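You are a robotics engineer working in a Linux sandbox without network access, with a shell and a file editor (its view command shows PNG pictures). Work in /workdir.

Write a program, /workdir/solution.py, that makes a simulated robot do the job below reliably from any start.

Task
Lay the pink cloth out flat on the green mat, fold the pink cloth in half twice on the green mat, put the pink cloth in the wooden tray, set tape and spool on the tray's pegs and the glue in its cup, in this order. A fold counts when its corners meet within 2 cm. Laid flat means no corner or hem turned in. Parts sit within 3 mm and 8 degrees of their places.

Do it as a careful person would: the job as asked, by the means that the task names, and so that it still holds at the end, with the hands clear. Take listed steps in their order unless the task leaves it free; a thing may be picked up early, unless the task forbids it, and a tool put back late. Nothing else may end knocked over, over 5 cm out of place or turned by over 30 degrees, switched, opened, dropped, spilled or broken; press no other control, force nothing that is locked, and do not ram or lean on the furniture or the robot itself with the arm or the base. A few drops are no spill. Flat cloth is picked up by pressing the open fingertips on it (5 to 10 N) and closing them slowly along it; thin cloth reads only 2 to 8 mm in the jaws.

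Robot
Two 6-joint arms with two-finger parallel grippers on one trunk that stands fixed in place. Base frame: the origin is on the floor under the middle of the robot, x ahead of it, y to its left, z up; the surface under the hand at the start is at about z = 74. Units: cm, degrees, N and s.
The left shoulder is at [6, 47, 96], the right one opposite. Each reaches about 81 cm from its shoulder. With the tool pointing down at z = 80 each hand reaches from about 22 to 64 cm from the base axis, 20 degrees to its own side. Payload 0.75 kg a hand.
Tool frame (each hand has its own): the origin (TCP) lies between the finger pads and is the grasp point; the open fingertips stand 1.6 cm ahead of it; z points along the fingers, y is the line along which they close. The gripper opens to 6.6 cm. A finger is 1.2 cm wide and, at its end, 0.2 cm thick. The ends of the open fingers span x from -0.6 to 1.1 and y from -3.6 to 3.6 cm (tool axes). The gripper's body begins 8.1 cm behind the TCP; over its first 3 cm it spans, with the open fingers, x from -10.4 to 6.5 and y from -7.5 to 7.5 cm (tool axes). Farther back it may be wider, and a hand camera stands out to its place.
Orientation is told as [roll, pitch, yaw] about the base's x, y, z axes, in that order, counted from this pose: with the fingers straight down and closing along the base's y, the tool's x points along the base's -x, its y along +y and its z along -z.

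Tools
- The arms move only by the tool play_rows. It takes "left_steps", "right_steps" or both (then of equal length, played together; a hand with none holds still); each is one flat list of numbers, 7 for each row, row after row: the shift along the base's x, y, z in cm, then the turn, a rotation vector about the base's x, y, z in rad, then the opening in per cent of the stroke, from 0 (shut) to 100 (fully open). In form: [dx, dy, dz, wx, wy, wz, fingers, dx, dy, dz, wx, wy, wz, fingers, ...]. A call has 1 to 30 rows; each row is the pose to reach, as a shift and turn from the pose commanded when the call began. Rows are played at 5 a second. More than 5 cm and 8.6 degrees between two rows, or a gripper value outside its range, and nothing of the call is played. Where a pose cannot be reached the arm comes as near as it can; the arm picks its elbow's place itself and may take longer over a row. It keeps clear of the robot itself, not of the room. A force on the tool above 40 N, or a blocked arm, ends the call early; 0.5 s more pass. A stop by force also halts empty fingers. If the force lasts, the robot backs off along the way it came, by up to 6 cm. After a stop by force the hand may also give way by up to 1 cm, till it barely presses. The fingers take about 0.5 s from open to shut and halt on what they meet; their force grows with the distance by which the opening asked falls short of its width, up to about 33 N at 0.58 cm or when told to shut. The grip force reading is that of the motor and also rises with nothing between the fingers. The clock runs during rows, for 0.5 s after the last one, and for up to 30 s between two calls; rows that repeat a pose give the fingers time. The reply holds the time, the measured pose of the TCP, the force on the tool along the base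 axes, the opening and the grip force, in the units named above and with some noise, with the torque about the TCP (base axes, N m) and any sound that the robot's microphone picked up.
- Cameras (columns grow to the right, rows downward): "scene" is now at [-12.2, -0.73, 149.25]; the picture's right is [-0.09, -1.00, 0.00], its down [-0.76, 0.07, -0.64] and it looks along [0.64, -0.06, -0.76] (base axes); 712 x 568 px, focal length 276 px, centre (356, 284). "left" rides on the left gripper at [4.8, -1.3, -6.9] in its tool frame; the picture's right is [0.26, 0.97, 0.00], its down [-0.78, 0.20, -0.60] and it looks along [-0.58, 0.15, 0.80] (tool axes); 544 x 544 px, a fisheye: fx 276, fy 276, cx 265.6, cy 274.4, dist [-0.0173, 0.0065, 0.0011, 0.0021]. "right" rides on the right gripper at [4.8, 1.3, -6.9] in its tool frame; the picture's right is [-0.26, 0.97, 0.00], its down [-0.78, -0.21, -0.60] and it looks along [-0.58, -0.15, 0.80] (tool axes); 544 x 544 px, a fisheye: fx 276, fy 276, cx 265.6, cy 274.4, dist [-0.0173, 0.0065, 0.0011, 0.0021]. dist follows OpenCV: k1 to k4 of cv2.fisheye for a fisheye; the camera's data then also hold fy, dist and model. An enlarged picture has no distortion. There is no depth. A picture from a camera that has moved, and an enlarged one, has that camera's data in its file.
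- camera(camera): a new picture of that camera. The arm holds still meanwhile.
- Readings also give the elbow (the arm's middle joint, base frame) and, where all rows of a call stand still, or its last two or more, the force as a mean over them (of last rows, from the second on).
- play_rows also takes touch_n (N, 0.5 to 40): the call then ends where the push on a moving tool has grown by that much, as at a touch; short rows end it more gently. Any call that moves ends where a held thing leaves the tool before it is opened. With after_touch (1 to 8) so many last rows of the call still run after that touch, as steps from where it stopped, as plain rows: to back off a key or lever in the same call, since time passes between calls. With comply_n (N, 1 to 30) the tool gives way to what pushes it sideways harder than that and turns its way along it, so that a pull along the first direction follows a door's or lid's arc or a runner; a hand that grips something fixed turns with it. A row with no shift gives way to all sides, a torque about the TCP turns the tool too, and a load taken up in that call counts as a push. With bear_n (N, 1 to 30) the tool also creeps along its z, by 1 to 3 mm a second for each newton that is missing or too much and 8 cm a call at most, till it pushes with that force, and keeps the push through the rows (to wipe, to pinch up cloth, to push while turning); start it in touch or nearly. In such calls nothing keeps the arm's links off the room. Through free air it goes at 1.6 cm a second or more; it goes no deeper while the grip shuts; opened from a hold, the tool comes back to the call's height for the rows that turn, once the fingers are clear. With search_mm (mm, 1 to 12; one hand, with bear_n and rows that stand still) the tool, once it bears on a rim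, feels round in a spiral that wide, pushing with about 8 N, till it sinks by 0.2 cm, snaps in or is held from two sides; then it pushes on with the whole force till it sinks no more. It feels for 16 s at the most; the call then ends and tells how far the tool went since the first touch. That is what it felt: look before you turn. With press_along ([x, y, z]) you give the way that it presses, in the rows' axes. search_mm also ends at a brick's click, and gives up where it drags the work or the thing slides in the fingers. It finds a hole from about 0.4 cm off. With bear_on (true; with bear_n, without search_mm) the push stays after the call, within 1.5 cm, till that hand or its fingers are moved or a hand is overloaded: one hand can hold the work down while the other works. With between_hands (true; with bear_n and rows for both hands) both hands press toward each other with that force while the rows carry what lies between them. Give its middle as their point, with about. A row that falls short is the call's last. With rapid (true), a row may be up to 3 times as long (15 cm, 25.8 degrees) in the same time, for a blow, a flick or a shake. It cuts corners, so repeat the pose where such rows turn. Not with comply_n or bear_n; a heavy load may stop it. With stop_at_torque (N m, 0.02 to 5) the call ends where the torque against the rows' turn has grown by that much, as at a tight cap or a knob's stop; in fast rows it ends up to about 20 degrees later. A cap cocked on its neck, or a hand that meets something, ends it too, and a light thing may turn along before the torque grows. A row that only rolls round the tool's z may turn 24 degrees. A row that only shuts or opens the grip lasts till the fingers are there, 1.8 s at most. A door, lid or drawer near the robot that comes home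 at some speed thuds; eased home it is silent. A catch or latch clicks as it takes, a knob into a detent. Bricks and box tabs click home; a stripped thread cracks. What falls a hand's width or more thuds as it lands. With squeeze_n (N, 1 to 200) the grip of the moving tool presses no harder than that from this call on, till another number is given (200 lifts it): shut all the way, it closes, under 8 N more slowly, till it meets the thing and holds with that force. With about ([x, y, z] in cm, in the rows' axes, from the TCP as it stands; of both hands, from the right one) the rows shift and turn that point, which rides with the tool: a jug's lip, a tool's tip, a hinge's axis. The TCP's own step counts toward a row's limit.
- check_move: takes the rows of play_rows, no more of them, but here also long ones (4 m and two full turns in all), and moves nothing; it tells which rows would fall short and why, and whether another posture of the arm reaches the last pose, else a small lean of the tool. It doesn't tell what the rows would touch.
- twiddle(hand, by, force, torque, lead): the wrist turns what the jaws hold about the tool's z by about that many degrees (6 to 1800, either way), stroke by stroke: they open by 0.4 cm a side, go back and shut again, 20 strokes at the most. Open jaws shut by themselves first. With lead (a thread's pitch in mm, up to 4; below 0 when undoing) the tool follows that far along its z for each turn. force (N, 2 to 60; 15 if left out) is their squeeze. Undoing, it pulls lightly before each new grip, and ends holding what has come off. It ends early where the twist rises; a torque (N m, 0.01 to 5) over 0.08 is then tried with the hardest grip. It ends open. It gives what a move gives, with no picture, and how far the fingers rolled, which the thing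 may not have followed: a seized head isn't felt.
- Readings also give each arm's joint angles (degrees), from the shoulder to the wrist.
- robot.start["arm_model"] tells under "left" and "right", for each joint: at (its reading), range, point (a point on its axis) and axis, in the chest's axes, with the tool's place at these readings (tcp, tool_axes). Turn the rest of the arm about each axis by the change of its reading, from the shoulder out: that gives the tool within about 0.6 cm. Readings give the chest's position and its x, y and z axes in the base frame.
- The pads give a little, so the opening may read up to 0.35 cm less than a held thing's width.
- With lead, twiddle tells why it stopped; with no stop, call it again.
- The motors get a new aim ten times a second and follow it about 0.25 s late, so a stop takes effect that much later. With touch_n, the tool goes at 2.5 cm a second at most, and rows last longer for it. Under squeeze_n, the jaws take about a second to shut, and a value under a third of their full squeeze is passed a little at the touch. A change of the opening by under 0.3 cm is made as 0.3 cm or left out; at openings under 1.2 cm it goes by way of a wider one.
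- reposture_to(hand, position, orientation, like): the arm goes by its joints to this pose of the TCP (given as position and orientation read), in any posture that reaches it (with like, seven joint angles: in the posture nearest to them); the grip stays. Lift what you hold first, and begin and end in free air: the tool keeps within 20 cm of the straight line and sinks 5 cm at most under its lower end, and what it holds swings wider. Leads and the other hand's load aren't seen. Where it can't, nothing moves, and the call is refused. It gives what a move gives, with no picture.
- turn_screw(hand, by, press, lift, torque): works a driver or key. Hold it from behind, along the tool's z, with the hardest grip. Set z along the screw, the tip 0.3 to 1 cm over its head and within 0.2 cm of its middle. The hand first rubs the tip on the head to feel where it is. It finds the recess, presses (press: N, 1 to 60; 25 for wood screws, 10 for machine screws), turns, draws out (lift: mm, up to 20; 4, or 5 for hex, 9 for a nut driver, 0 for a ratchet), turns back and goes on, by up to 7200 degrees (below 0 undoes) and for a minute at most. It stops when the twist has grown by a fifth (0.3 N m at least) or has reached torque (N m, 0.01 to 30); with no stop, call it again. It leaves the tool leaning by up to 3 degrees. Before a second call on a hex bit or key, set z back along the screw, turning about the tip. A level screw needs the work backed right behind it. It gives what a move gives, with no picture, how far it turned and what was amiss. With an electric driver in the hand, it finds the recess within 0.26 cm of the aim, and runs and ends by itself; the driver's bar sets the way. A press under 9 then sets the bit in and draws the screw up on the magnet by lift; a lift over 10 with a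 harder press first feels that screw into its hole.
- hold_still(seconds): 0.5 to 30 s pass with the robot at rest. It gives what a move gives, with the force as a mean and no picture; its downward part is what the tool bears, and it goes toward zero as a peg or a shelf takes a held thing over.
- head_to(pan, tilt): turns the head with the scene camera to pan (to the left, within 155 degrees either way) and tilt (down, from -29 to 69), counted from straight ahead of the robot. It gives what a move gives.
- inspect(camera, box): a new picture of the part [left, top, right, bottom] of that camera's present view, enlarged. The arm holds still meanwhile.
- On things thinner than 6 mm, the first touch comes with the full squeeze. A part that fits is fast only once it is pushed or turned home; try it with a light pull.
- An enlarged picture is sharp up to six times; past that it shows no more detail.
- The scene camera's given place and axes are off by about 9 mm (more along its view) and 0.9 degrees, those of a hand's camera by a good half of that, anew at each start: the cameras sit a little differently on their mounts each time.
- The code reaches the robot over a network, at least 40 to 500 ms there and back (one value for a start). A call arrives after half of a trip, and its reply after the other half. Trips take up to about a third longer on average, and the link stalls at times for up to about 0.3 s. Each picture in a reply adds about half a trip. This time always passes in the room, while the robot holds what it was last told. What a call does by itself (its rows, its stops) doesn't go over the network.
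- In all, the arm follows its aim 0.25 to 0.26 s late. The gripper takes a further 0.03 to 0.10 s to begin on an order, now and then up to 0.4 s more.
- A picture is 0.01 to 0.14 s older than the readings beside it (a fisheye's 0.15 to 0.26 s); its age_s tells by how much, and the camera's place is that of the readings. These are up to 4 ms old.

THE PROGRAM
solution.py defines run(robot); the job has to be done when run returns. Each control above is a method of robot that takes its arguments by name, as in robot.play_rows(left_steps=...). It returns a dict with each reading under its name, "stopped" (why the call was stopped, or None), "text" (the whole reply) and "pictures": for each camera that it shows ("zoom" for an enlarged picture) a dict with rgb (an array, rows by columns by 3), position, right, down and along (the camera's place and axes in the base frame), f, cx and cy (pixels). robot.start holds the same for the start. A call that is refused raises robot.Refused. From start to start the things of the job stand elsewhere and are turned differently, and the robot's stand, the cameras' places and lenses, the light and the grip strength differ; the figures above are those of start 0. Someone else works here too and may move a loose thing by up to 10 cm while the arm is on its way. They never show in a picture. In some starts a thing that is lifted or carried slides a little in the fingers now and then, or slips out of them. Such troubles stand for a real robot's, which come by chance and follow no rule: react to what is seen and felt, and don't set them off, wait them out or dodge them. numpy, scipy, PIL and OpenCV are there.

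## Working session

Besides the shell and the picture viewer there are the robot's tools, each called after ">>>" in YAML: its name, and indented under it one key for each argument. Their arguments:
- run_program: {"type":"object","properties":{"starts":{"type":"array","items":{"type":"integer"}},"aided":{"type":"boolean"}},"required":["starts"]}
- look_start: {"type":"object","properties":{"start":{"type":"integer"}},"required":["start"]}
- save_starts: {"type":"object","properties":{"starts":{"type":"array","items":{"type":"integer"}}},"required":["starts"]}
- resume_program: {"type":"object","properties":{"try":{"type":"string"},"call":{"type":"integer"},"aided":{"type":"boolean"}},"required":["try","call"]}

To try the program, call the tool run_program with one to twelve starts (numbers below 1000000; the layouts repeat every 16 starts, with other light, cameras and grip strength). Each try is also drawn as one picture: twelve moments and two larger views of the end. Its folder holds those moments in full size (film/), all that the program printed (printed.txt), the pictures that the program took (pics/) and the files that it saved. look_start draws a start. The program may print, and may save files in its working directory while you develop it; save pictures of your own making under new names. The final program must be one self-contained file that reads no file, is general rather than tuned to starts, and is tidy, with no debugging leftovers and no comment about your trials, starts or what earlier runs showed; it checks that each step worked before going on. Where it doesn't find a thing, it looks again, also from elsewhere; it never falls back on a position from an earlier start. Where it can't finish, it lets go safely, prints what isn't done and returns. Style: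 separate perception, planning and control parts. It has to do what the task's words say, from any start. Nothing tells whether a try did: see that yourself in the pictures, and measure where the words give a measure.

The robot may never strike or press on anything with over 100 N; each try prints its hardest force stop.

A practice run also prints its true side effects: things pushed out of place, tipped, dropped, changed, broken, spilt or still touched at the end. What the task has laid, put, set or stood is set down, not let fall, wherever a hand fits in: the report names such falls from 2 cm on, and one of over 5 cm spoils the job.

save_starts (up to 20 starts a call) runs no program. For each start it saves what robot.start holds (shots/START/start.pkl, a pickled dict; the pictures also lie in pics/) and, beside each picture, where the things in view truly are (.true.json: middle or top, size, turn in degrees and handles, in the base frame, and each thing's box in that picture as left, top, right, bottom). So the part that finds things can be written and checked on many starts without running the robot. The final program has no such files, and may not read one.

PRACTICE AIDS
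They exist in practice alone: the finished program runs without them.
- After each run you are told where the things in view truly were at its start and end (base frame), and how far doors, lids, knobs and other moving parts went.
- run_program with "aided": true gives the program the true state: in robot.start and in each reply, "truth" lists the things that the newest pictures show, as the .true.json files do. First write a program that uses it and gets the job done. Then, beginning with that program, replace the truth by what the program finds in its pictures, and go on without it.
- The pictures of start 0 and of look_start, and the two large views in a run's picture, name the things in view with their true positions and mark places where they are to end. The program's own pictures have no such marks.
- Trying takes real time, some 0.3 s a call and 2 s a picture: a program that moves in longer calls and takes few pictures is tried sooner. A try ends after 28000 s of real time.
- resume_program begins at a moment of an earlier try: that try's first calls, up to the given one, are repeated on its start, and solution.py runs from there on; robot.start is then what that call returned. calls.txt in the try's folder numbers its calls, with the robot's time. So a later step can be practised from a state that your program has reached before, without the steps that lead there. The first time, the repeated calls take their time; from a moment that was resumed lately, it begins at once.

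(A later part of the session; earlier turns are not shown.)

```bash
cd /workdir; wc -l src/*.py dev/*.py; cat src/10_base.py src/20_cloth_vision.py
```

```text
   293 src/10_base.py
   158 src/20_cloth_vision.py
   174 src/30_part_vision.py
   151 src/40_arm.py
   117 src/50_plan.py
    59 src/55_part_plan.py
   306 src/60_control.py
   262 src/70_spread.py
   158 src/75_fold.py
   129 src/90_parts.py
    34 src/95_job.py
    35 dev/a1.py
    16 dev/a2.py
    42 dev/a3.py
    61 dev/a4.py
    16 dev/a5.py
    17 dev/a6.py
    11 dev/b1.py
    19 dev/brief.py
    35 dev/cam.py
    24 dev/e1.py
    30 dev/e2.py
    20 dev/e3.py
    22 dev/e4.py
     1 dev/f1.py
    40 dev/grid.py
    15 dev/h1.py
    92 dev/harness.py
    49 dev/hooks.py
    79 dev/lib0.py
    11 dev/load.py
     9 dev/m1.py
    40 dev/mock.py
    13 dev/mont.py
    12 dev/p1.py
     4 dev/p2.py
     2 dev/r1.py
   159 dev/r10.py
    27 dev/r2.py
    64 dev/r3.py
   261 dev/r4.py
   195 dev/r5.py
   125 dev/r6.py
    89 dev/r7.py
   288 dev/r8.py
   148 dev/r9.py
    24 dev/t1.py
    28 dev/t2.py
    25 dev/t3.py
    18 dev/t4.py
    21 dev/t5.py
    18 dev/t6.py
    21 dev/t7.py
  4067 total
"""Spread, fold and stow a cloth, then set tape, spool and glue on the tray's fittings.

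Parts: geometry, perception, arm model, planning, control, and the steps of the job.
Units are cm, degrees and N in the base frame; joint angles are in radians.
"""
import copy
import itertools
import math
from typing import NamedTuple

import cv2
import numpy as np
from scipy.optimize import least_squares
from scipy.spatial.transform import Rotation

SIDES = ("left", "right")
OTHER = {"left": "right", "right": "left"}
SIGN = {"left": 1.0, "right": -1.0}
UP = np.array([0.0, 0.0, 1.0])

TABLE_Z = 74.0
MAT_Z = 74.2
MAT_HALF = 23.0                  # the mat's lines are 2 cm apart and end 2 cm inside its edge
CLOTH = 35.0                     # the side of the square cloth
STROKE = 6.6
TIP_AHEAD = 1.6                  # from the TCP to the fingertips
TIP_CORNER_X = 0.93              # tool x of the fingertip corner that the hand camera sees
TIPS = np.array([0.35, 0.0, TIP_AHEAD])
TOOL_DOWN = np.diag([-1.0, 1.0, -1.0])


class Trouble(Exception):
    """A step did not go as planned and has to be looked at again."""


# ======================================================================== geometry

def norm(v):
    return float(np.linalg.norm(v))


def unit(v):
    return np.asarray(v, float) / max(norm(v), 1e-9)


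def wrap(angle, period=360.0):
    return (angle + period / 2) % period - period / 2


def bearing(v):
    return math.degrees(math.atan2(v[1], v[0]))


def toward(angle):
    return np.array([math.cos(math.radians(angle)), math.sin(math.radians(angle))])


def cross2(a, b):
    return a[..., 0] * b[..., 1] - a[..., 1] * b[..., 0]


def at(xy, z):
    return np.array([xy[0], xy[1], z], float)


def turn(axes, angles):
    return Rotation.from_euler(axes, angles, degrees=True).as_matrix()


def turn_by(vector):
    return Rotation.from_rotvec(vector).as_matrix()


def turn_vector(matrix):
    return Rotation.from_matrix(matrix).as_rotvec()


class Frame(NamedTuple):
    """A place and heading on the table."""
    origin: np.ndarray
    yaw: float

    def to_base(self, local):
        return np.asarray(local, float) @ turn("z", self.yaw)[:2, :2].T + self.origin

    def to_local(self, xy):
        return (np.asarray(xy, float)[..., :2] - self.origin) @ turn("z", self.yaw)[:2, :2]


class View:
    """A picture with its camera's lens and pose."""

    def __init__(self, picture):
        self.rgb = np.ascontiguousarray(picture["rgb"])
        self.p = np.array(picture["position"], float)
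        axes = np.array([picture["right"], picture["down"], picture["along"]], float).T
        self.R = Rotation.from_matrix(axes).as_matrix()
        self.f = float(picture["f"])
        self.centre = np.array([picture["cx"], picture["cy"]], float) - 0.5
        fisheye = picture.get("model") == "fisheye"
        self.lens = [*np.asarray(picture["dist"], float)[::-1], 1.0] if fisheye else None

    def posed(self, p, R):
        view = copy.copy(self)
        view.p, view.R = p, R
        return view

    def rays(self, pixels):
        m = (np.asarray(pixels, float) - self.centre) / self.f
        radius = np.maximum(np.linalg.norm(m, axis=-1, keepdims=True), 1e-9)
        angle = np.arctan(radius)
        if self.lens is not None:
            for _ in range(8):
                angle = radius / np.polyval(self.lens, angle * angle)
        return np.concatenate([m / radius * np.sin(angle), np.cos(angle)], -1) @ self.R.T

    def on_level(self, pixels, z):
        rays = self.rays(pixels)
        return (self.p + rays * ((z - self.p[2]) / np.minimum(rays[..., 2:], -1e-3)))[..., :2]

    def pixels(self, points):
        q = (np.asarray(points, float) - self.p) @ self.R
        if self.lens is None:
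            return q[..., :2] / np.maximum(q[..., 2:], 1e-3) * self.f + self.centre
        radius = np.maximum(np.linalg.norm(q[..., :2], axis=-1, keepdims=True), 1e-9)
        angle = np.arctan2(radius, q[..., 2:])
        return q[..., :2] / radius * angle * np.polyval(self.lens, angle * angle) * self.f + self.centre

    def shows(self, points):
        """Which points lie within the picture, and within a fisheye's circle."""
        pixels = self.pixels(points)
        inside = np.all((pixels > 4) & (pixels < np.array(self.rgb.shape[1::-1]) - 5), -1)
        return inside & (self.lens is None or np.linalg.norm(pixels - self.centre, axis=-1) < 1.05 * self.f)

    def sample(self, image, points):
        uv = self.pixels(points).astype(np.float32)
        return cv2.remap(image, uv[..., 0], uv[..., 1], cv2.INTER_LINEAR)


class TopView:
    """A square of one level, redrawn from above: far is up and left is left."""

    def __init__(self, view, centre, half, z, cell=0.1):
        self.corner, self.cell = np.asarray(centre[:2], float) + half, cell
        steps = np.arange(int(2 * half / cell)) * cell
        x, y = np.meshgrid(self.corner[0] - steps, self.corner[1] - steps, indexing="ij")
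        self.points = np.stack([x, y, np.full_like(x, z)], -1)
        self.rgb = view.sample(view.rgb, self.points)

    def to_base(self, pixels):
        return self.corner - np.asarray(pixels, float)[..., ::-1] * self.cell

    def to_pixels(self, xy):
        return ((self.corner - np.asarray(xy, float)[..., :2]) / self.cell)[..., ::-1]


# ======================================================================== perception: mat and fingers

def colour_mask(rgb, hues, saturation, value, blur=1.0):
    """Pixels with a hue (0 to 180, may wrap round) in this range and enough colour and light."""
    h, s, v = cv2.split(cv2.cvtColor(cv2.GaussianBlur(rgb, (0, 0), blur), cv2.COLOR_RGB2HSV))
    within = (h.astype(int) - hues[0]) % 180 <= (hues[1] - hues[0]) % 180
    return (within & (s >= saturation) & (v >= value)).astype(np.uint8)


def disc(size):
    return cv2.getStructuringElement(cv2.MORPH_ELLIPSE, (size, size))


def largest_contour(mask):
    contours, _ = cv2.findContours(mask, cv2.RETR_EXTERNAL, cv2.CHAIN_APPROX_NONE)
    return max(contours, key=cv2.contourArea) if contours else None


def mat_mask(rgb):
    return cv2.morphologyEx(colour_mask(rgb, (66, 95), 45, 35, 1.5), cv2.MORPH_CLOSE, disc(5))


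def line_points(rgb):
    """Points on the mat's bright lines, with the lines' directions, in pixels."""
    light = np.log(cv2.GaussianBlur(rgb[..., :2].astype(np.float32).sum(2), (0, 0), 1.3) + 8)
    gx, gy = (cv2.Sobel(light, cv2.CV_32F, *order) / 8 for order in ((1, 0), (0, 1)))
    xx, xy, yy = (cv2.Sobel(light, cv2.CV_32F, *order) / 4 for order in ((2, 0), (1, 1), (0, 2)))
    spread = np.hypot((xx - yy) / 2, xy)
    across, along = (xx + yy) / 2 - spread, (xx + yy) / 2 + spread
    angle = 0.5 * np.arctan2(-2 * xy, yy - xx)
    offset = -(gx * np.cos(angle) + gy * np.sin(angle)) / np.minimum(across, -1e-6)
    crest = (across < -0.008) & (np.abs(along) < -0.25 * across) & (np.abs(offset) < 0.55)
    v, u = np.nonzero(crest & (cv2.erode(mat_mask(rgb), disc(11)) > 0))
    keep = slice(None, None, max(1, len(u) // 2000))
    v, u = v[keep], u[keep]
    normal = np.c_[np.cos(angle[v, u]), np.sin(angle[v, u])]
    return np.c_[u, v] + normal * offset[v, u][:, None], normal[:, ::-1] * [1, -1]


def fit_grid(view, yaw, rough):
    """Camera pose from the mat's lines.

    Returns the camera's axes in the mat's frame, its place over the mat's middle modulo the
    2 cm pitch, and its height; None if too few lines fit. With rough, the given axes may be
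    several degrees off.
    """
    pixels, tangents = line_points(view.rgb)
    to_mat = turn("z", -yaw)
    rays = view.rays(pixels) @ to_mat.T
    planes = np.cross(rays, view.rays(pixels + tangents) @ to_mat.T)
    steep = rays[:, 2] < -0.4
    rays, planes = rays[steep], planes[steep] / np.linalg.norm(planes[steep], axis=1, keepdims=True)
    if len(rays) < 150:
        return None

    def slant(w):
        turned = planes @ turn_by(w).T
        return turned[:, :2][np.arange(len(turned)), np.abs(turned[:, :2]).argmin(1)]

    w = np.zeros(3)
    for scale in (0.1, 0.03) if rough else ():
        w = least_squares(lambda w: np.r_[slant(w), 0.3 * w], w, loss="cauchy", f_scale=scale).x
    straight = np.abs(slant(w)) < 0.12
    axis = np.abs((planes @ turn_by(w).T)[straight, :2]).argmax(1)
    rays = rays[straight]
    if min(axis.sum(), (1 - axis).sum()) < 50:
        return None
    weight = rays[:, 2] ** 2

    def slopes(w):
        turned = rays @ turn_by(w).T
        return turned[np.arange(len(rays)), axis] / -turned[:, 2]

    def misses(x):
        return wrap(x[5] * slopes(x[:3]) + x[3:5][axis] + 1.0, 2.0) * weight

    height = view.p[2] - MAT_Z
    heights = height + np.arange(-1.0, 1.0, 0.015) * (2.5 + 0.03 * height)
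    waves = np.exp(1j * np.pi * heights[:, None] * slopes(w)) * weight
    sums = np.stack([waves[:, axis == k].sum(1) for k in (0, 1)], 1)
    best = np.abs(sums).sum(1).argmax()
    x = np.r_[w, 1.0 - np.angle(sums[best]) / np.pi, heights[best]]
    for scale in (0.2, 0.05):
        x = least_squares(misses, x, loss="cauchy", f_scale=scale).x
    if np.mean(np.abs(misses(x)) / weight < 0.15) < 0.8:
        return None
    return turn_by(x[:3]) @ to_mat @ view.R, x[3:5], x[5]


def find_mat(view):
    """The mat's frame, from its far and side edges: the robot may hide the near one."""
    top = TopView(view, (50.0, 0.0), 60.0, MAT_Z, 0.15)
    contour = largest_contour(cv2.morphologyEx(mat_mask(top.rgb), cv2.MORPH_OPEN, disc(15)))
    if contour is None or cv2.contourArea(contour) * top.cell ** 2 < 1.5 * MAT_HALF ** 2:
        return None
    edge = top.to_base(contour[:, 0]).astype(np.float32)
    box = cv2.boxPoints(cv2.minAreaRect(edge))
    axes = Frame(np.zeros(2), wrap(bearing(box[1] - box[0]), 90.0))
    local = axes.to_local(edge)
    middle = [local[:, 0].max() - MAT_HALF, (local[:, 1].max() + local[:, 1].min()) / 2]
    return Frame(axes.to_base(middle), axes.yaw)


def locate_on_mat(view, mat):
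    """The view with the camera pose that the mat's lines and edges give, or None."""
    fit = fit_grid(view, mat.yaw, rough=True)
    if fit is None:
        return None
    R, phase, height = fit
    guess = mat.to_local(view.p)
    guess = guess + wrap(phase - guess, 2.0)
    pixels = np.mgrid[4:view.rgb.shape[1]:4, 4:view.rgb.shape[0]:4].reshape(2, -1).T
    green = mat_mask(view.rgb)[pixels[:, 1], pixels[:, 0]] > 0
    lit = green | (view.rgb[pixels[:, 1], pixels[:, 0]].max(1) > 45)
    ground = view.posed(at(guess, height), R).on_level(pixels[lit], 0.0)
    shifts = np.array(list(itertools.product((-4.0, -2.0, 0.0, 2.0, 4.0), repeat=2)))
    wrong = [np.sum((np.abs(ground + s).max(1) < MAT_HALF) != green[lit]) + 3 * s @ s for s in shifts]
    place = mat.to_base(guess + shifts[np.argmin(wrong)])
    return view.posed(at(place, MAT_Z + height), turn("z", mat.yaw) @ R)


def find_fingertips(view):
    """Pixels of the two open fingertips' corners; the view is posed in the tool frame."""
    light = np.log(cv2.GaussianBlur(view.rgb[..., 1], (0, 0), 0.8).astype(np.float32) + 12)
    light = np.clip((light - 2.4) * 80, 0, 255).astype(np.uint8)
    tips = []
    for sign in (-1, 1):
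        corner = np.array([TIP_CORNER_X, sign * STROKE / 2, TIP_AHEAD])
        start = view.pixels(corner).round().astype(int) - 55
        window = light[start[1]:start[1] + 110, start[0]:start[0] + 110]
        _, dark = cv2.threshold(window, 0, 1, cv2.THRESH_BINARY_INV + cv2.THRESH_OTSU)
        edge = largest_contour(dark)[:, 0] + start
        outward = unit(view.pixels(corner + [0.1, -0.05 * sign, 0.05]) - view.pixels(corner))
        reach = edge @ outward
        tips.append(edge[reach > reach.max() - 1.0].mean(0) + 1.5 * outward)
    return np.array(tips)


# ======================================================================== perception: cloth

CLOTH_Z = MAT_Z + 0.3


class Corner(NamedTuple):
    xy: np.ndarray
    inward: np.ndarray
    angle: float


def cloth_mask(rgb):
    return cv2.morphologyEx(colour_mask(rgb, (156, 3), 45, 70), cv2.MORPH_OPEN, disc(3))


class Outline:
    """The cloth's silhouette on the table, as evenly spaced points, counter-clockwise."""
    PITCH = 0.2

    def __init__(self, points):
        if cv2.contourArea(points.astype(np.float32), oriented=True) < 0:
            points = points[::-1]
        loop = np.vstack([points, points[:1]])
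        run = np.r_[0.0, np.cumsum(np.linalg.norm(np.diff(loop, axis=0), axis=1))]
        steps = np.arange(0.0, run[-1], self.PITCH)
        self.points = np.c_[np.interp(steps, run, loop[:, 0]), np.interp(steps, run, loop[:, 1])]
        self.area = cv2.contourArea(self.points.astype(np.float32))
        self.middle = cv2.minAreaRect(self.points.astype(np.float32))[0] * np.ones(2)

    def depth(self, xy):
        """How far inside the outline a point lies; below zero outside."""
        return cv2.pointPolygonTest(self.points.astype(np.float32), (float(xy[0]), float(xy[1])), True)

    def legs(self, length):
        k = int(length / self.PITCH)
        return np.roll(self.points, -k, 0) - self.points, np.roll(self.points, k, 0) - self.points

    def angles(self, length):
        ahead, behind = self.legs(length)
        return np.degrees(np.arctan2(cross2(ahead, behind), (ahead * behind).sum(1))) % 360.0

    def corner_at(self, index):
        ahead = self.legs(3.5)[0][index]
        angle = self.angles(3.5)[index]
        return Corner(self.points[index], toward(bearing(ahead) + angle / 2), angle)

    def corners(self, widest=135.0):
        angles = (self.angles(1.2) + self.angles(2.6)) / 2
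        least = np.min([np.roll(angles, k) for k in range(-10, 11)], 0)
        return [self.corner_at(i) for i in np.nonzero((angles == least) & (angles < widest))[0]]

    def farthest(self, score):
        """The corner at the point with the highest score."""
        return self.corner_at(int(np.argmax(score(self.points))))

    def corner_like(self, seen):
        """The corner that answers to one seen in another picture, or None."""
        options = self.corners(160.0)
        if seen.angle > 125.0:
            options.append(self.farthest(lambda p: -np.linalg.norm(p - seen.xy, axis=1)))
        options = [c for c in options if norm(c.xy - seen.xy) < 4.0 and c.inward @ seen.inward > 0.6]
        return min(options, key=lambda c: norm(c.xy - seen.xy) + c.angle / 20.0, default=None)


def trace(top, mask):
    contour = largest_contour(mask)
    if contour is None or cv2.contourArea(contour) * top.cell ** 2 < 40.0:
        return None
    return Outline(top.to_base(cv2.approxPolyDP(contour, 1.0, True)[:, 0]))


def find_cloth(view, centre, half, z=CLOTH_Z):
    top = TopView(view, centre, half, z)
    return trace(top, cloth_mask(top.rgb))


def refine_cloth(outline, view, sees):
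    """The outline, redrawn from a closer view at those points that this view sees."""
    top = TopView(view, outline.middle, 36.0, CLOTH_Z)
    known = cv2.fillPoly(np.zeros(top.rgb.shape[:2], np.uint8), [top.to_pixels(outline.points).round().astype(int)], 1)
    return trace(top, cv2.morphologyEx(np.where(sees(top.points), cloth_mask(top.rgb), known), cv2.MORPH_OPEN, disc(3)))


class Hem(NamedTuple):
    """Two corners that look like the ends of one hem; the cloth lies to the left of the way between them."""
    first: Corner
    second: Corner
    doubt: float


def find_hems(outline):
    hems = []
    for first, second in itertools.permutations(outline.corners(), 2):
        chord = second.xy - first.xy
        outside = cross2(outline.points - first.xy, unit(chord)).max()
        slants = (wrap(bearing(first.inward) - bearing(chord) - 45.0),
                  wrap(bearing(second.inward) - bearing(chord) - 135.0))
        inside = -outline.depth(first.xy + chord / 2)
        if CLOTH - 11.0 < norm(chord) < CLOTH + 2.5 and max(outside, inside) < 4.5 and max(np.abs(slants)) < 45.0:
            doubt = (abs(norm(chord) - CLOTH) + outside + max(inside, 0.0) + sum(np.abs(slants)) / 15.0
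                     + (abs(first.angle - 90.0) + abs(second.angle - 90.0)) / 15.0)
            hems.append(Hem(first, second, doubt))
    return sorted(hems, key=lambda hem: hem.doubt)


def hem_line(hem):
    """A point on a hem near its start, and the hem's direction; the corners themselves may be curled."""
    n = len(hem)
    if n < 40:
        return None
    return np.median(hem[12:min(45, n // 2)], 0), unit(hem[-n // 4:-n // 10].mean(0) - hem[n // 10:n // 4].mean(0))


def crossing(first, second, default):
    if first is None or second is None or abs(cross2(first[1], second[1])) < 0.5:
        return default
    return first[0] + first[1] * cross2(second[0] - first[0], second[1]) / cross2(first[1], second[1])


class Sheet:
    """An outline taken as a rectangle: its corners are far left, near left, near right and far right."""
    DIAGONALS = np.array([[1, 1], [-1, 1], [-1, -1], [1, -1]])

    def __init__(self, outline, frame):
        self.outline = outline
        local = frame.to_local(outline.points)
        ends = np.array([np.argmax(local @ way) for way in self.DIAGONALS])
        hems = np.split(np.roll(outline.points, -ends[0], 0), (ends[1:] - ends[0]) % len(local))
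        self.corners = np.array([crossing(hem_line(hems[k - 1][::-1]), hem_line(hems[k]), outline.points[ends[k]])
                                 for k in range(4)])
        chords = np.roll(self.corners, -1, 0) - self.corners
        self.middles = self.corners + chords / 2                  # left, near, right, far
        self.inwards = np.array([toward(bearing(chord) + 90.0) for chord in chords])
        self.sides = np.linalg.norm(chords, axis=1)
        self.diagonals = np.linalg.norm(self.corners[:2] - self.corners[2:], axis=1)
        self.chamfers = np.array([-outline.depth(corner) for corner in self.corners])
        self.dents = np.array([((hem[15:-15] - middle) @ inward).max(initial=0.0)
                               for hem, middle, inward in zip(hems, self.middles, self.inwards)])
        self.extent = np.abs(local).max()
        self.cover = outline.area / CLOTH ** 2

    def edge_middle(self, k):
        """The point of the outline half way between two corners."""
        offsets = self.outline.points - self.middles[k]
        score = np.abs(cross2(self.inwards[k], offsets)) + 0.1 * np.abs(offsets @ self.inwards[k])
        return self.middles[k] + self.inwards[k] * (offsets[score.argmin()] @ self.inwards[k])

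    def flaw_as_open(self):
        """The worst departure from an open, flat cloth; up to 1 is good."""
        return max((1.0 - self.cover) / 0.05, (CLOTH - self.sides.min()) / 1.3, self.dents.max() / 1.3,
                   (CLOTH * math.sqrt(2) - self.diagonals.min()) / 1.8, self.chamfers.max() / 1.4)

    def flaw_as_folded(self, folds):
        """The worst departure from a cloth folded this often; a layer that misses its mate makes a side longer."""
        excess = self.sides - ([CLOTH / 2, CLOTH, CLOTH / 2, CLOTH] if folds == 1 else CLOTH / 2)
        return max(excess.max() / 1.0, -excess.min() / 1.8, abs(self.diagonals[0] - self.diagonals[1]) / 2.5,
                   self.dents.max() / 1.5, self.chamfers.max() / 1.8, abs(self.cover * 2 ** folds - 1.0) / 0.09)
```

```bash
cd /workdir; cat src/40_arm.py src/50_plan.py
```

```text
# ======================================================================== arm model

class Place(NamedTuple):
    """Where a hand is to be: its fingertips, its front's heading, and the fingers' tilt to the front and left."""
    p: np.ndarray
    heading: float
    tilt: float = 0.0
    roll: float = 0.0

    def moved(self, shift):
        return self._replace(p=self.p + shift)

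    def at_height(self, z):
        return self._replace(p=at(self.p, z))


class Arm:
    """Kinematics of one arm, and the errors of its readings as learnt from views of the mat."""

    # Joint zeros (6), give under gravity (3), base shift (3), camera shift (3) and turn (3).
    USUAL = np.r_[np.radians([0, 1.0, -1.2, 0, 0, 0, -0.6, 1.9, 0.0]), np.zeros(9)]
    SPREAD = np.r_[np.radians([1.5, 1, 1, 4, 3, 4, 0.3, 0.4, 0.3]), 1.5, 1.5, 0.3, 0.7, 0.7, 0.9,
                   np.radians([0.4, 0.4, 0.4])]
    FRICTION = np.radians([0.22, 0.68, 0.52, 0.3, 0.42, 0.28])
    WRIST_REACH = 58.3
    MOST_SPIN = 145.0

    def __init__(self, side, start):
        model = start["arm_model"][side]
        points = np.array(model["point"], float)
        self.shoulder = np.array(start["chest position"], float) + points[1]
        self.upper, self.fore = norm(points[3] - points[1]), norm(points[5] - points[3])
        self.hand = norm(np.array(model["tcp"]) - points[5])
        self.side = side
        p, R = self.read_pose(start)
        camera = View(start["pictures"][side])
        self.mount_p, self.mount_R = R.T @ (camera.p - p), R.T @ camera.R
        self.errors = self.USUAL.copy()
        self.sightings, self.tip_rays = [], []

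    def read_pose(self, reply):
        return (np.array(reply[self.side + "_position"], float),
                turn("xyz", reply[self.side + "_orientation"]) @ TOOL_DOWN)

    def forward(self, q):
        q = np.asarray(q, float)
        waist, upper, fore = q[..., 0], q[..., 1], q[..., 1] + q[..., 2]
        R = (Rotation.from_euler("ZY", np.stack([waist, fore], -1))
             * Rotation.from_euler("ZYZ", q[..., 3:])).as_matrix()
        out = self.upper * np.sin(upper) + self.fore * np.sin(fore)
        rise = self.upper * np.cos(upper) + self.fore * np.cos(fore)
        wrist = self.shoulder + np.stack([out * np.cos(waist), out * np.sin(waist), rise], -1)
        return wrist + self.hand * R[..., 2], R

    def inverse(self, p, R):
        wrist = p - self.hand * R[:, 2] - self.shoulder
        a, b = self.upper, self.fore
        d = min(norm(wrist), a + b - 0.3)
        waist = math.atan2(wrist[1], wrist[0])
        upper = math.atan2(norm(wrist[:2]), wrist[2]) - math.acos((a * a + d * d - b * b) / (2 * a * d))
        elbow = math.pi - math.acos((a * a + b * b - d * d) / (2 * a * b))
        forearm = Rotation.from_euler("ZY", [waist, upper + elbow])
        return np.r_[waist, upper, elbow, (forearm.inv() * Rotation.from_matrix(R)).as_euler("ZYZ")]

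    def deviation(self, q, errors):
        """True minus read joint angles."""
        fore = q[..., 1] + q[..., 2]
        hand = 8.0 * np.sin(fore + q[..., 4])
        elbow = self.fore * np.sin(fore) + hand
        shoulder = self.upper * np.sin(q[..., 1]) + elbow
        zero = np.zeros_like(hand)
        give = np.stack([zero, errors[6] * shoulder, errors[7] * elbow, zero, errors[8] * hand, zero], -1)
        return errors[:6] + give / 50.0

    def true_pose(self, q, errors=None):
        errors = self.errors if errors is None else errors
        p, R = self.forward(q + self.deviation(q, errors))
        return p + errors[9:12], R

    def camera_pose(self, q, errors):
        p, R = self.true_pose(q, errors)
        return p + R @ (self.mount_p + errors[12:15]), R @ turn_by(errors[15:]) @ self.mount_R

    def joints_for(self, place):
        """The joint readings at which the hand truly is at this place."""
        R = self.rotation(place)
        q = self.inverse(place.p - R @ TIPS - self.errors[9:12], R)
        return q - self.deviation(q, self.errors)

    def joints_at(self, view):
        R = view.R @ self.mount_R.T
        return self.inverse(view.p - R @ self.mount_p, R)

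    def corrected(self, view):
        return view.posed(*self.camera_pose(self.joints_at(view), self.errors))

    def learn_fingertips(self, view):
        in_tool = view.posed(self.mount_p, self.mount_R)
        self.tip_rays.append(in_tool.rays(find_fingertips(in_tool)))

    def learn(self, view, located):
        """Take in one picture whose true camera pose is known, and fit the errors anew."""
        self.sightings.append((self.joints_at(view), located.p, located.R))
        q, places, axes = (np.array(column) for column in zip(*self.sightings))
        tips = np.array([[TIP_CORNER_X, sign * STROKE / 2, TIP_AHEAD] for sign in (-1, 1)])
        rays = np.median(self.tip_rays, 0) if self.tip_rays else np.zeros((2, 3))

        def misfit(x):
            errors = self.USUAL + x * self.SPREAD
            p, R = self.camera_pose(q, errors)
            tip_miss = np.cross(rays @ turn_by(errors[15:]).T, tips - self.mount_p - errors[12:15])
            return np.r_[(p - places).ravel() / 0.06, turn_vector(R @ axes.transpose(0, 2, 1)).ravel() / 0.002,
                         tip_miss.ravel() / 0.03, x]

        start = (self.errors - self.USUAL) / self.SPREAD
        self.errors = self.USUAL + least_squares(misfit, start, loss="soft_l1", f_scale=3.0).x * self.SPREAD

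    def azimuth(self, p):
        return bearing(np.asarray(p[:2]) - self.shoulder[:2])

    def spin(self, p, heading):
        return wrap(heading - self.azimuth(p))

    def allowed(self, place):
        """The place with the nearest heading that the wrist's last joint can take."""
        spin = np.clip(self.spin(place.p, place.heading), -self.MOST_SPIN, self.MOST_SPIN)
        return place._replace(heading=self.azimuth(place.p) + spin)

    def overreach(self, p, fingers):
        """How far the wrist would be beyond its reach with the fingers pointing this way."""
        wrist = p - (self.hand + TIP_AHEAD) * fingers - self.errors[9:12]
        return np.linalg.norm(wrist - self.shoulder, axis=-1) - self.WRIST_REACH

    def rotation(self, place):
        """The tool's axes at a place, leaning outward by as much as the reach demands."""
        R = turn("ZYX", [place.heading, -place.tilt, place.roll]) @ TOOL_DOWN
        if self.overreach(place.p, R[:, 2]) <= 0:
            return R
        axis = at(toward(self.azimuth(place.p) - 90.0), 0.0)
        leans = turn_by(np.radians(np.arange(0.0, 85.0, 0.5))[:, None] * axis) @ R
        beyond = np.maximum(self.overreach(place.p, leans[:, :, 2]), 0.0)
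        return leans[beyond.argmin()]

    def level_tilt(self, p, heading):
        """The least tilt that reaches p with both fingertips equally high, or None."""
        for tilt in sorted(range(-34, 45, 2), key=abs):
            if self.overreach(p, turn("ZY", [heading, -tilt]) @ -UP) <= -0.2:
                return float(tilt)
        return None



# ======================================================================== planning: cloth

class Style(NamedTuple):
    """A way to pinch at a corner: the fingers' opening, and the hand's headings less the corner's bisector."""
    width: float
    swings: tuple
    both_on_cloth: bool


ALONG_HEMS = Style(6.0, (0, 20, -20, 45, -45, 180, 135, -135, 90, -90), True)
ACROSS_EDGE = Style(6.0, (90, -90, 70, -70, 110, -110), False)
AT_TIP = Style(5.0, ACROSS_EDGE.swings, False)


class Pinch(NamedTuple):
    """Fingertips pressed on the cloth round a point; the hand slides along while they shut.

    swing is the hand's heading less the direction in which the cloth leaves it, and inset the
    length of each hem that the grip takes up.
    """
    place: Place
    middle: np.ndarray
    width: float
    swing: float = 0.0
    inset: float = 0.0
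    slide: np.ndarray = np.zeros(2)


def pinch_at(arm, middle, heading, width=6.0):
    """The pinch whose fingertips' lowest edge is at this point, or None if it is out of reach."""
    tilt = arm.level_tilt(at(middle, MAT_Z + 3.0), heading)
    if tilt is None or abs(arm.spin(middle, heading)) > Arm.MOST_SPIN:
        return None
    edge = turn("ZY", [heading, -tilt]) @ TOOL_DOWN @ [0.55 * np.clip(tilt / 6.0, -1.0, 1.0), 0.0, 0.0]
    return Pinch(Place(at(middle, MAT_Z) - edge, heading, tilt), middle, width)


def plan_pinch(arm, corner, style):
    """The best pinch next to a corner, or None.

    The fingers close across the corner's bisector with both tips on the cloth, or along it
    with the outer tip just off the cloth.
    """
    half_angle = math.radians(np.clip(corner.angle, 70.0, 140.0) / 2)
    options = []
    for rank, swing in enumerate(style.swings):
        along, across = np.abs(toward(swing))[::-1] * style.width / 2
        if style.both_on_cloth:
            depth = along + across / math.tan(half_angle) + 0.85 / math.sin(half_angle)
            slide = np.zeros(2)
        else:
            depth, slide = along - 0.8, 0.3 * style.width * corner.inward
        pinch = pinch_at(arm, corner.xy + depth * corner.inward, bearing(corner.inward) + swing, style.width)
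        if pinch:
            cost = 10.0 * (rank // 2) + abs(pinch.place.tilt) + abs(wrap(pinch.place.heading)) / 20.0
            inset = (depth + along + across) / math.sqrt(2)
            options.append((cost, rank, pinch._replace(swing=swing, inset=inset, slide=slide)))
    return min(options)[2] if options else None


def heap_corners(outline):
    """Corners of a heap; sharp ones that stand out come first."""
    return sorted(outline.corners(150.0), key=lambda c: max(c.angle, 55.0) - 3.0 * norm(c.xy - outline.middle))


def shoulders(outline, grip, sign):
    """Where the folds that run from a held corner meet the far hems; first that on the trail's side of this sign."""
    points = outline.points - grip
    length = np.linalg.norm(points, axis=1)
    aside = sign * cross2(unit(points[length.argmax()]), points)
    usable = (length > 24.0) & (length < CLOTH + 1.0)
    return [outline.farthest(lambda _: np.where(usable, way * aside + 0.15 * length, -99.0)) for way in (1, -1)]


def trailing_corners(outline, grip, other):
    """Corners of a cloth laid down from two hands; those next to the first hand's corner come first."""
    along = unit(other - grip)
    depth = np.abs(cross2(along, outline.points - grip))

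    def rank(corner):
        offset = corner.xy - grip
        return (-abs(cross2(along, offset)) + 0.35 * (offset @ along) + max(corner.angle - 100.0, 0.0) / 15.0
                + 2.0 * max(norm(offset) - CLOTH - 1.0, 0.0))

    corners = [c for c in outline.corners(155.0) if norm(c.xy - grip) > 19.0
               and abs(cross2(along, c.xy - grip)) > 0.6 * depth.max()]
    return sorted(corners, key=rank)


def share_hems(outline, arms, avoid=None):
    """For each hem within reach, which hand takes which end.

    Clear hems and near ones come first, and one that faces the bearing to avoid comes later.
    """
    shares = []
    for hem in find_hems(outline) if outline.area > 0.55 * CLOTH ** 2 else ():
        facing = wrap(bearing(hem.second.xy - hem.first.xy) - 90.0)
        ends = dict(zip(SIDES, (hem.second, hem.first) if abs(facing) < 50.0 else (hem.first, hem.second)))
        if all(plan_pinch(arms[side], end, AT_TIP) for side, end in ends.items()):
            avoided = avoid is not None and abs(wrap(facing - avoid)) < 45.0
            shares.append((hem.doubt + 1.5 * (abs(facing) < 135.0) + 2.0 * avoided, ends))
    return [ends for _, ends in sorted(shares, key=lambda share: share[0])]


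def spot_on_mat(mat, handy, half_size):
    """The middle, nearest to a handy point, for a thing that is to lie well within the mat."""
    room = MAT_HALF - 2.5 - np.asarray(half_size)
    return mat.to_base(np.clip(mat.to_local(handy), -room, room))


def scoop_place(arm, point, inward, roll, width):
    """The hand, leaning back, with its lower fingertip just over the table before this point of an edge."""
    place = Place(at(point - 1.3 * inward, MAT_Z + 0.7), bearing(inward) - 90.0, 0.0, roll)
    R = arm.rotation(place)
    return place.moved(R[:, 1] * np.sign(R[2, 1]) * width / 2 + 0.6 * abs(R[2, 0]) * UP)
```

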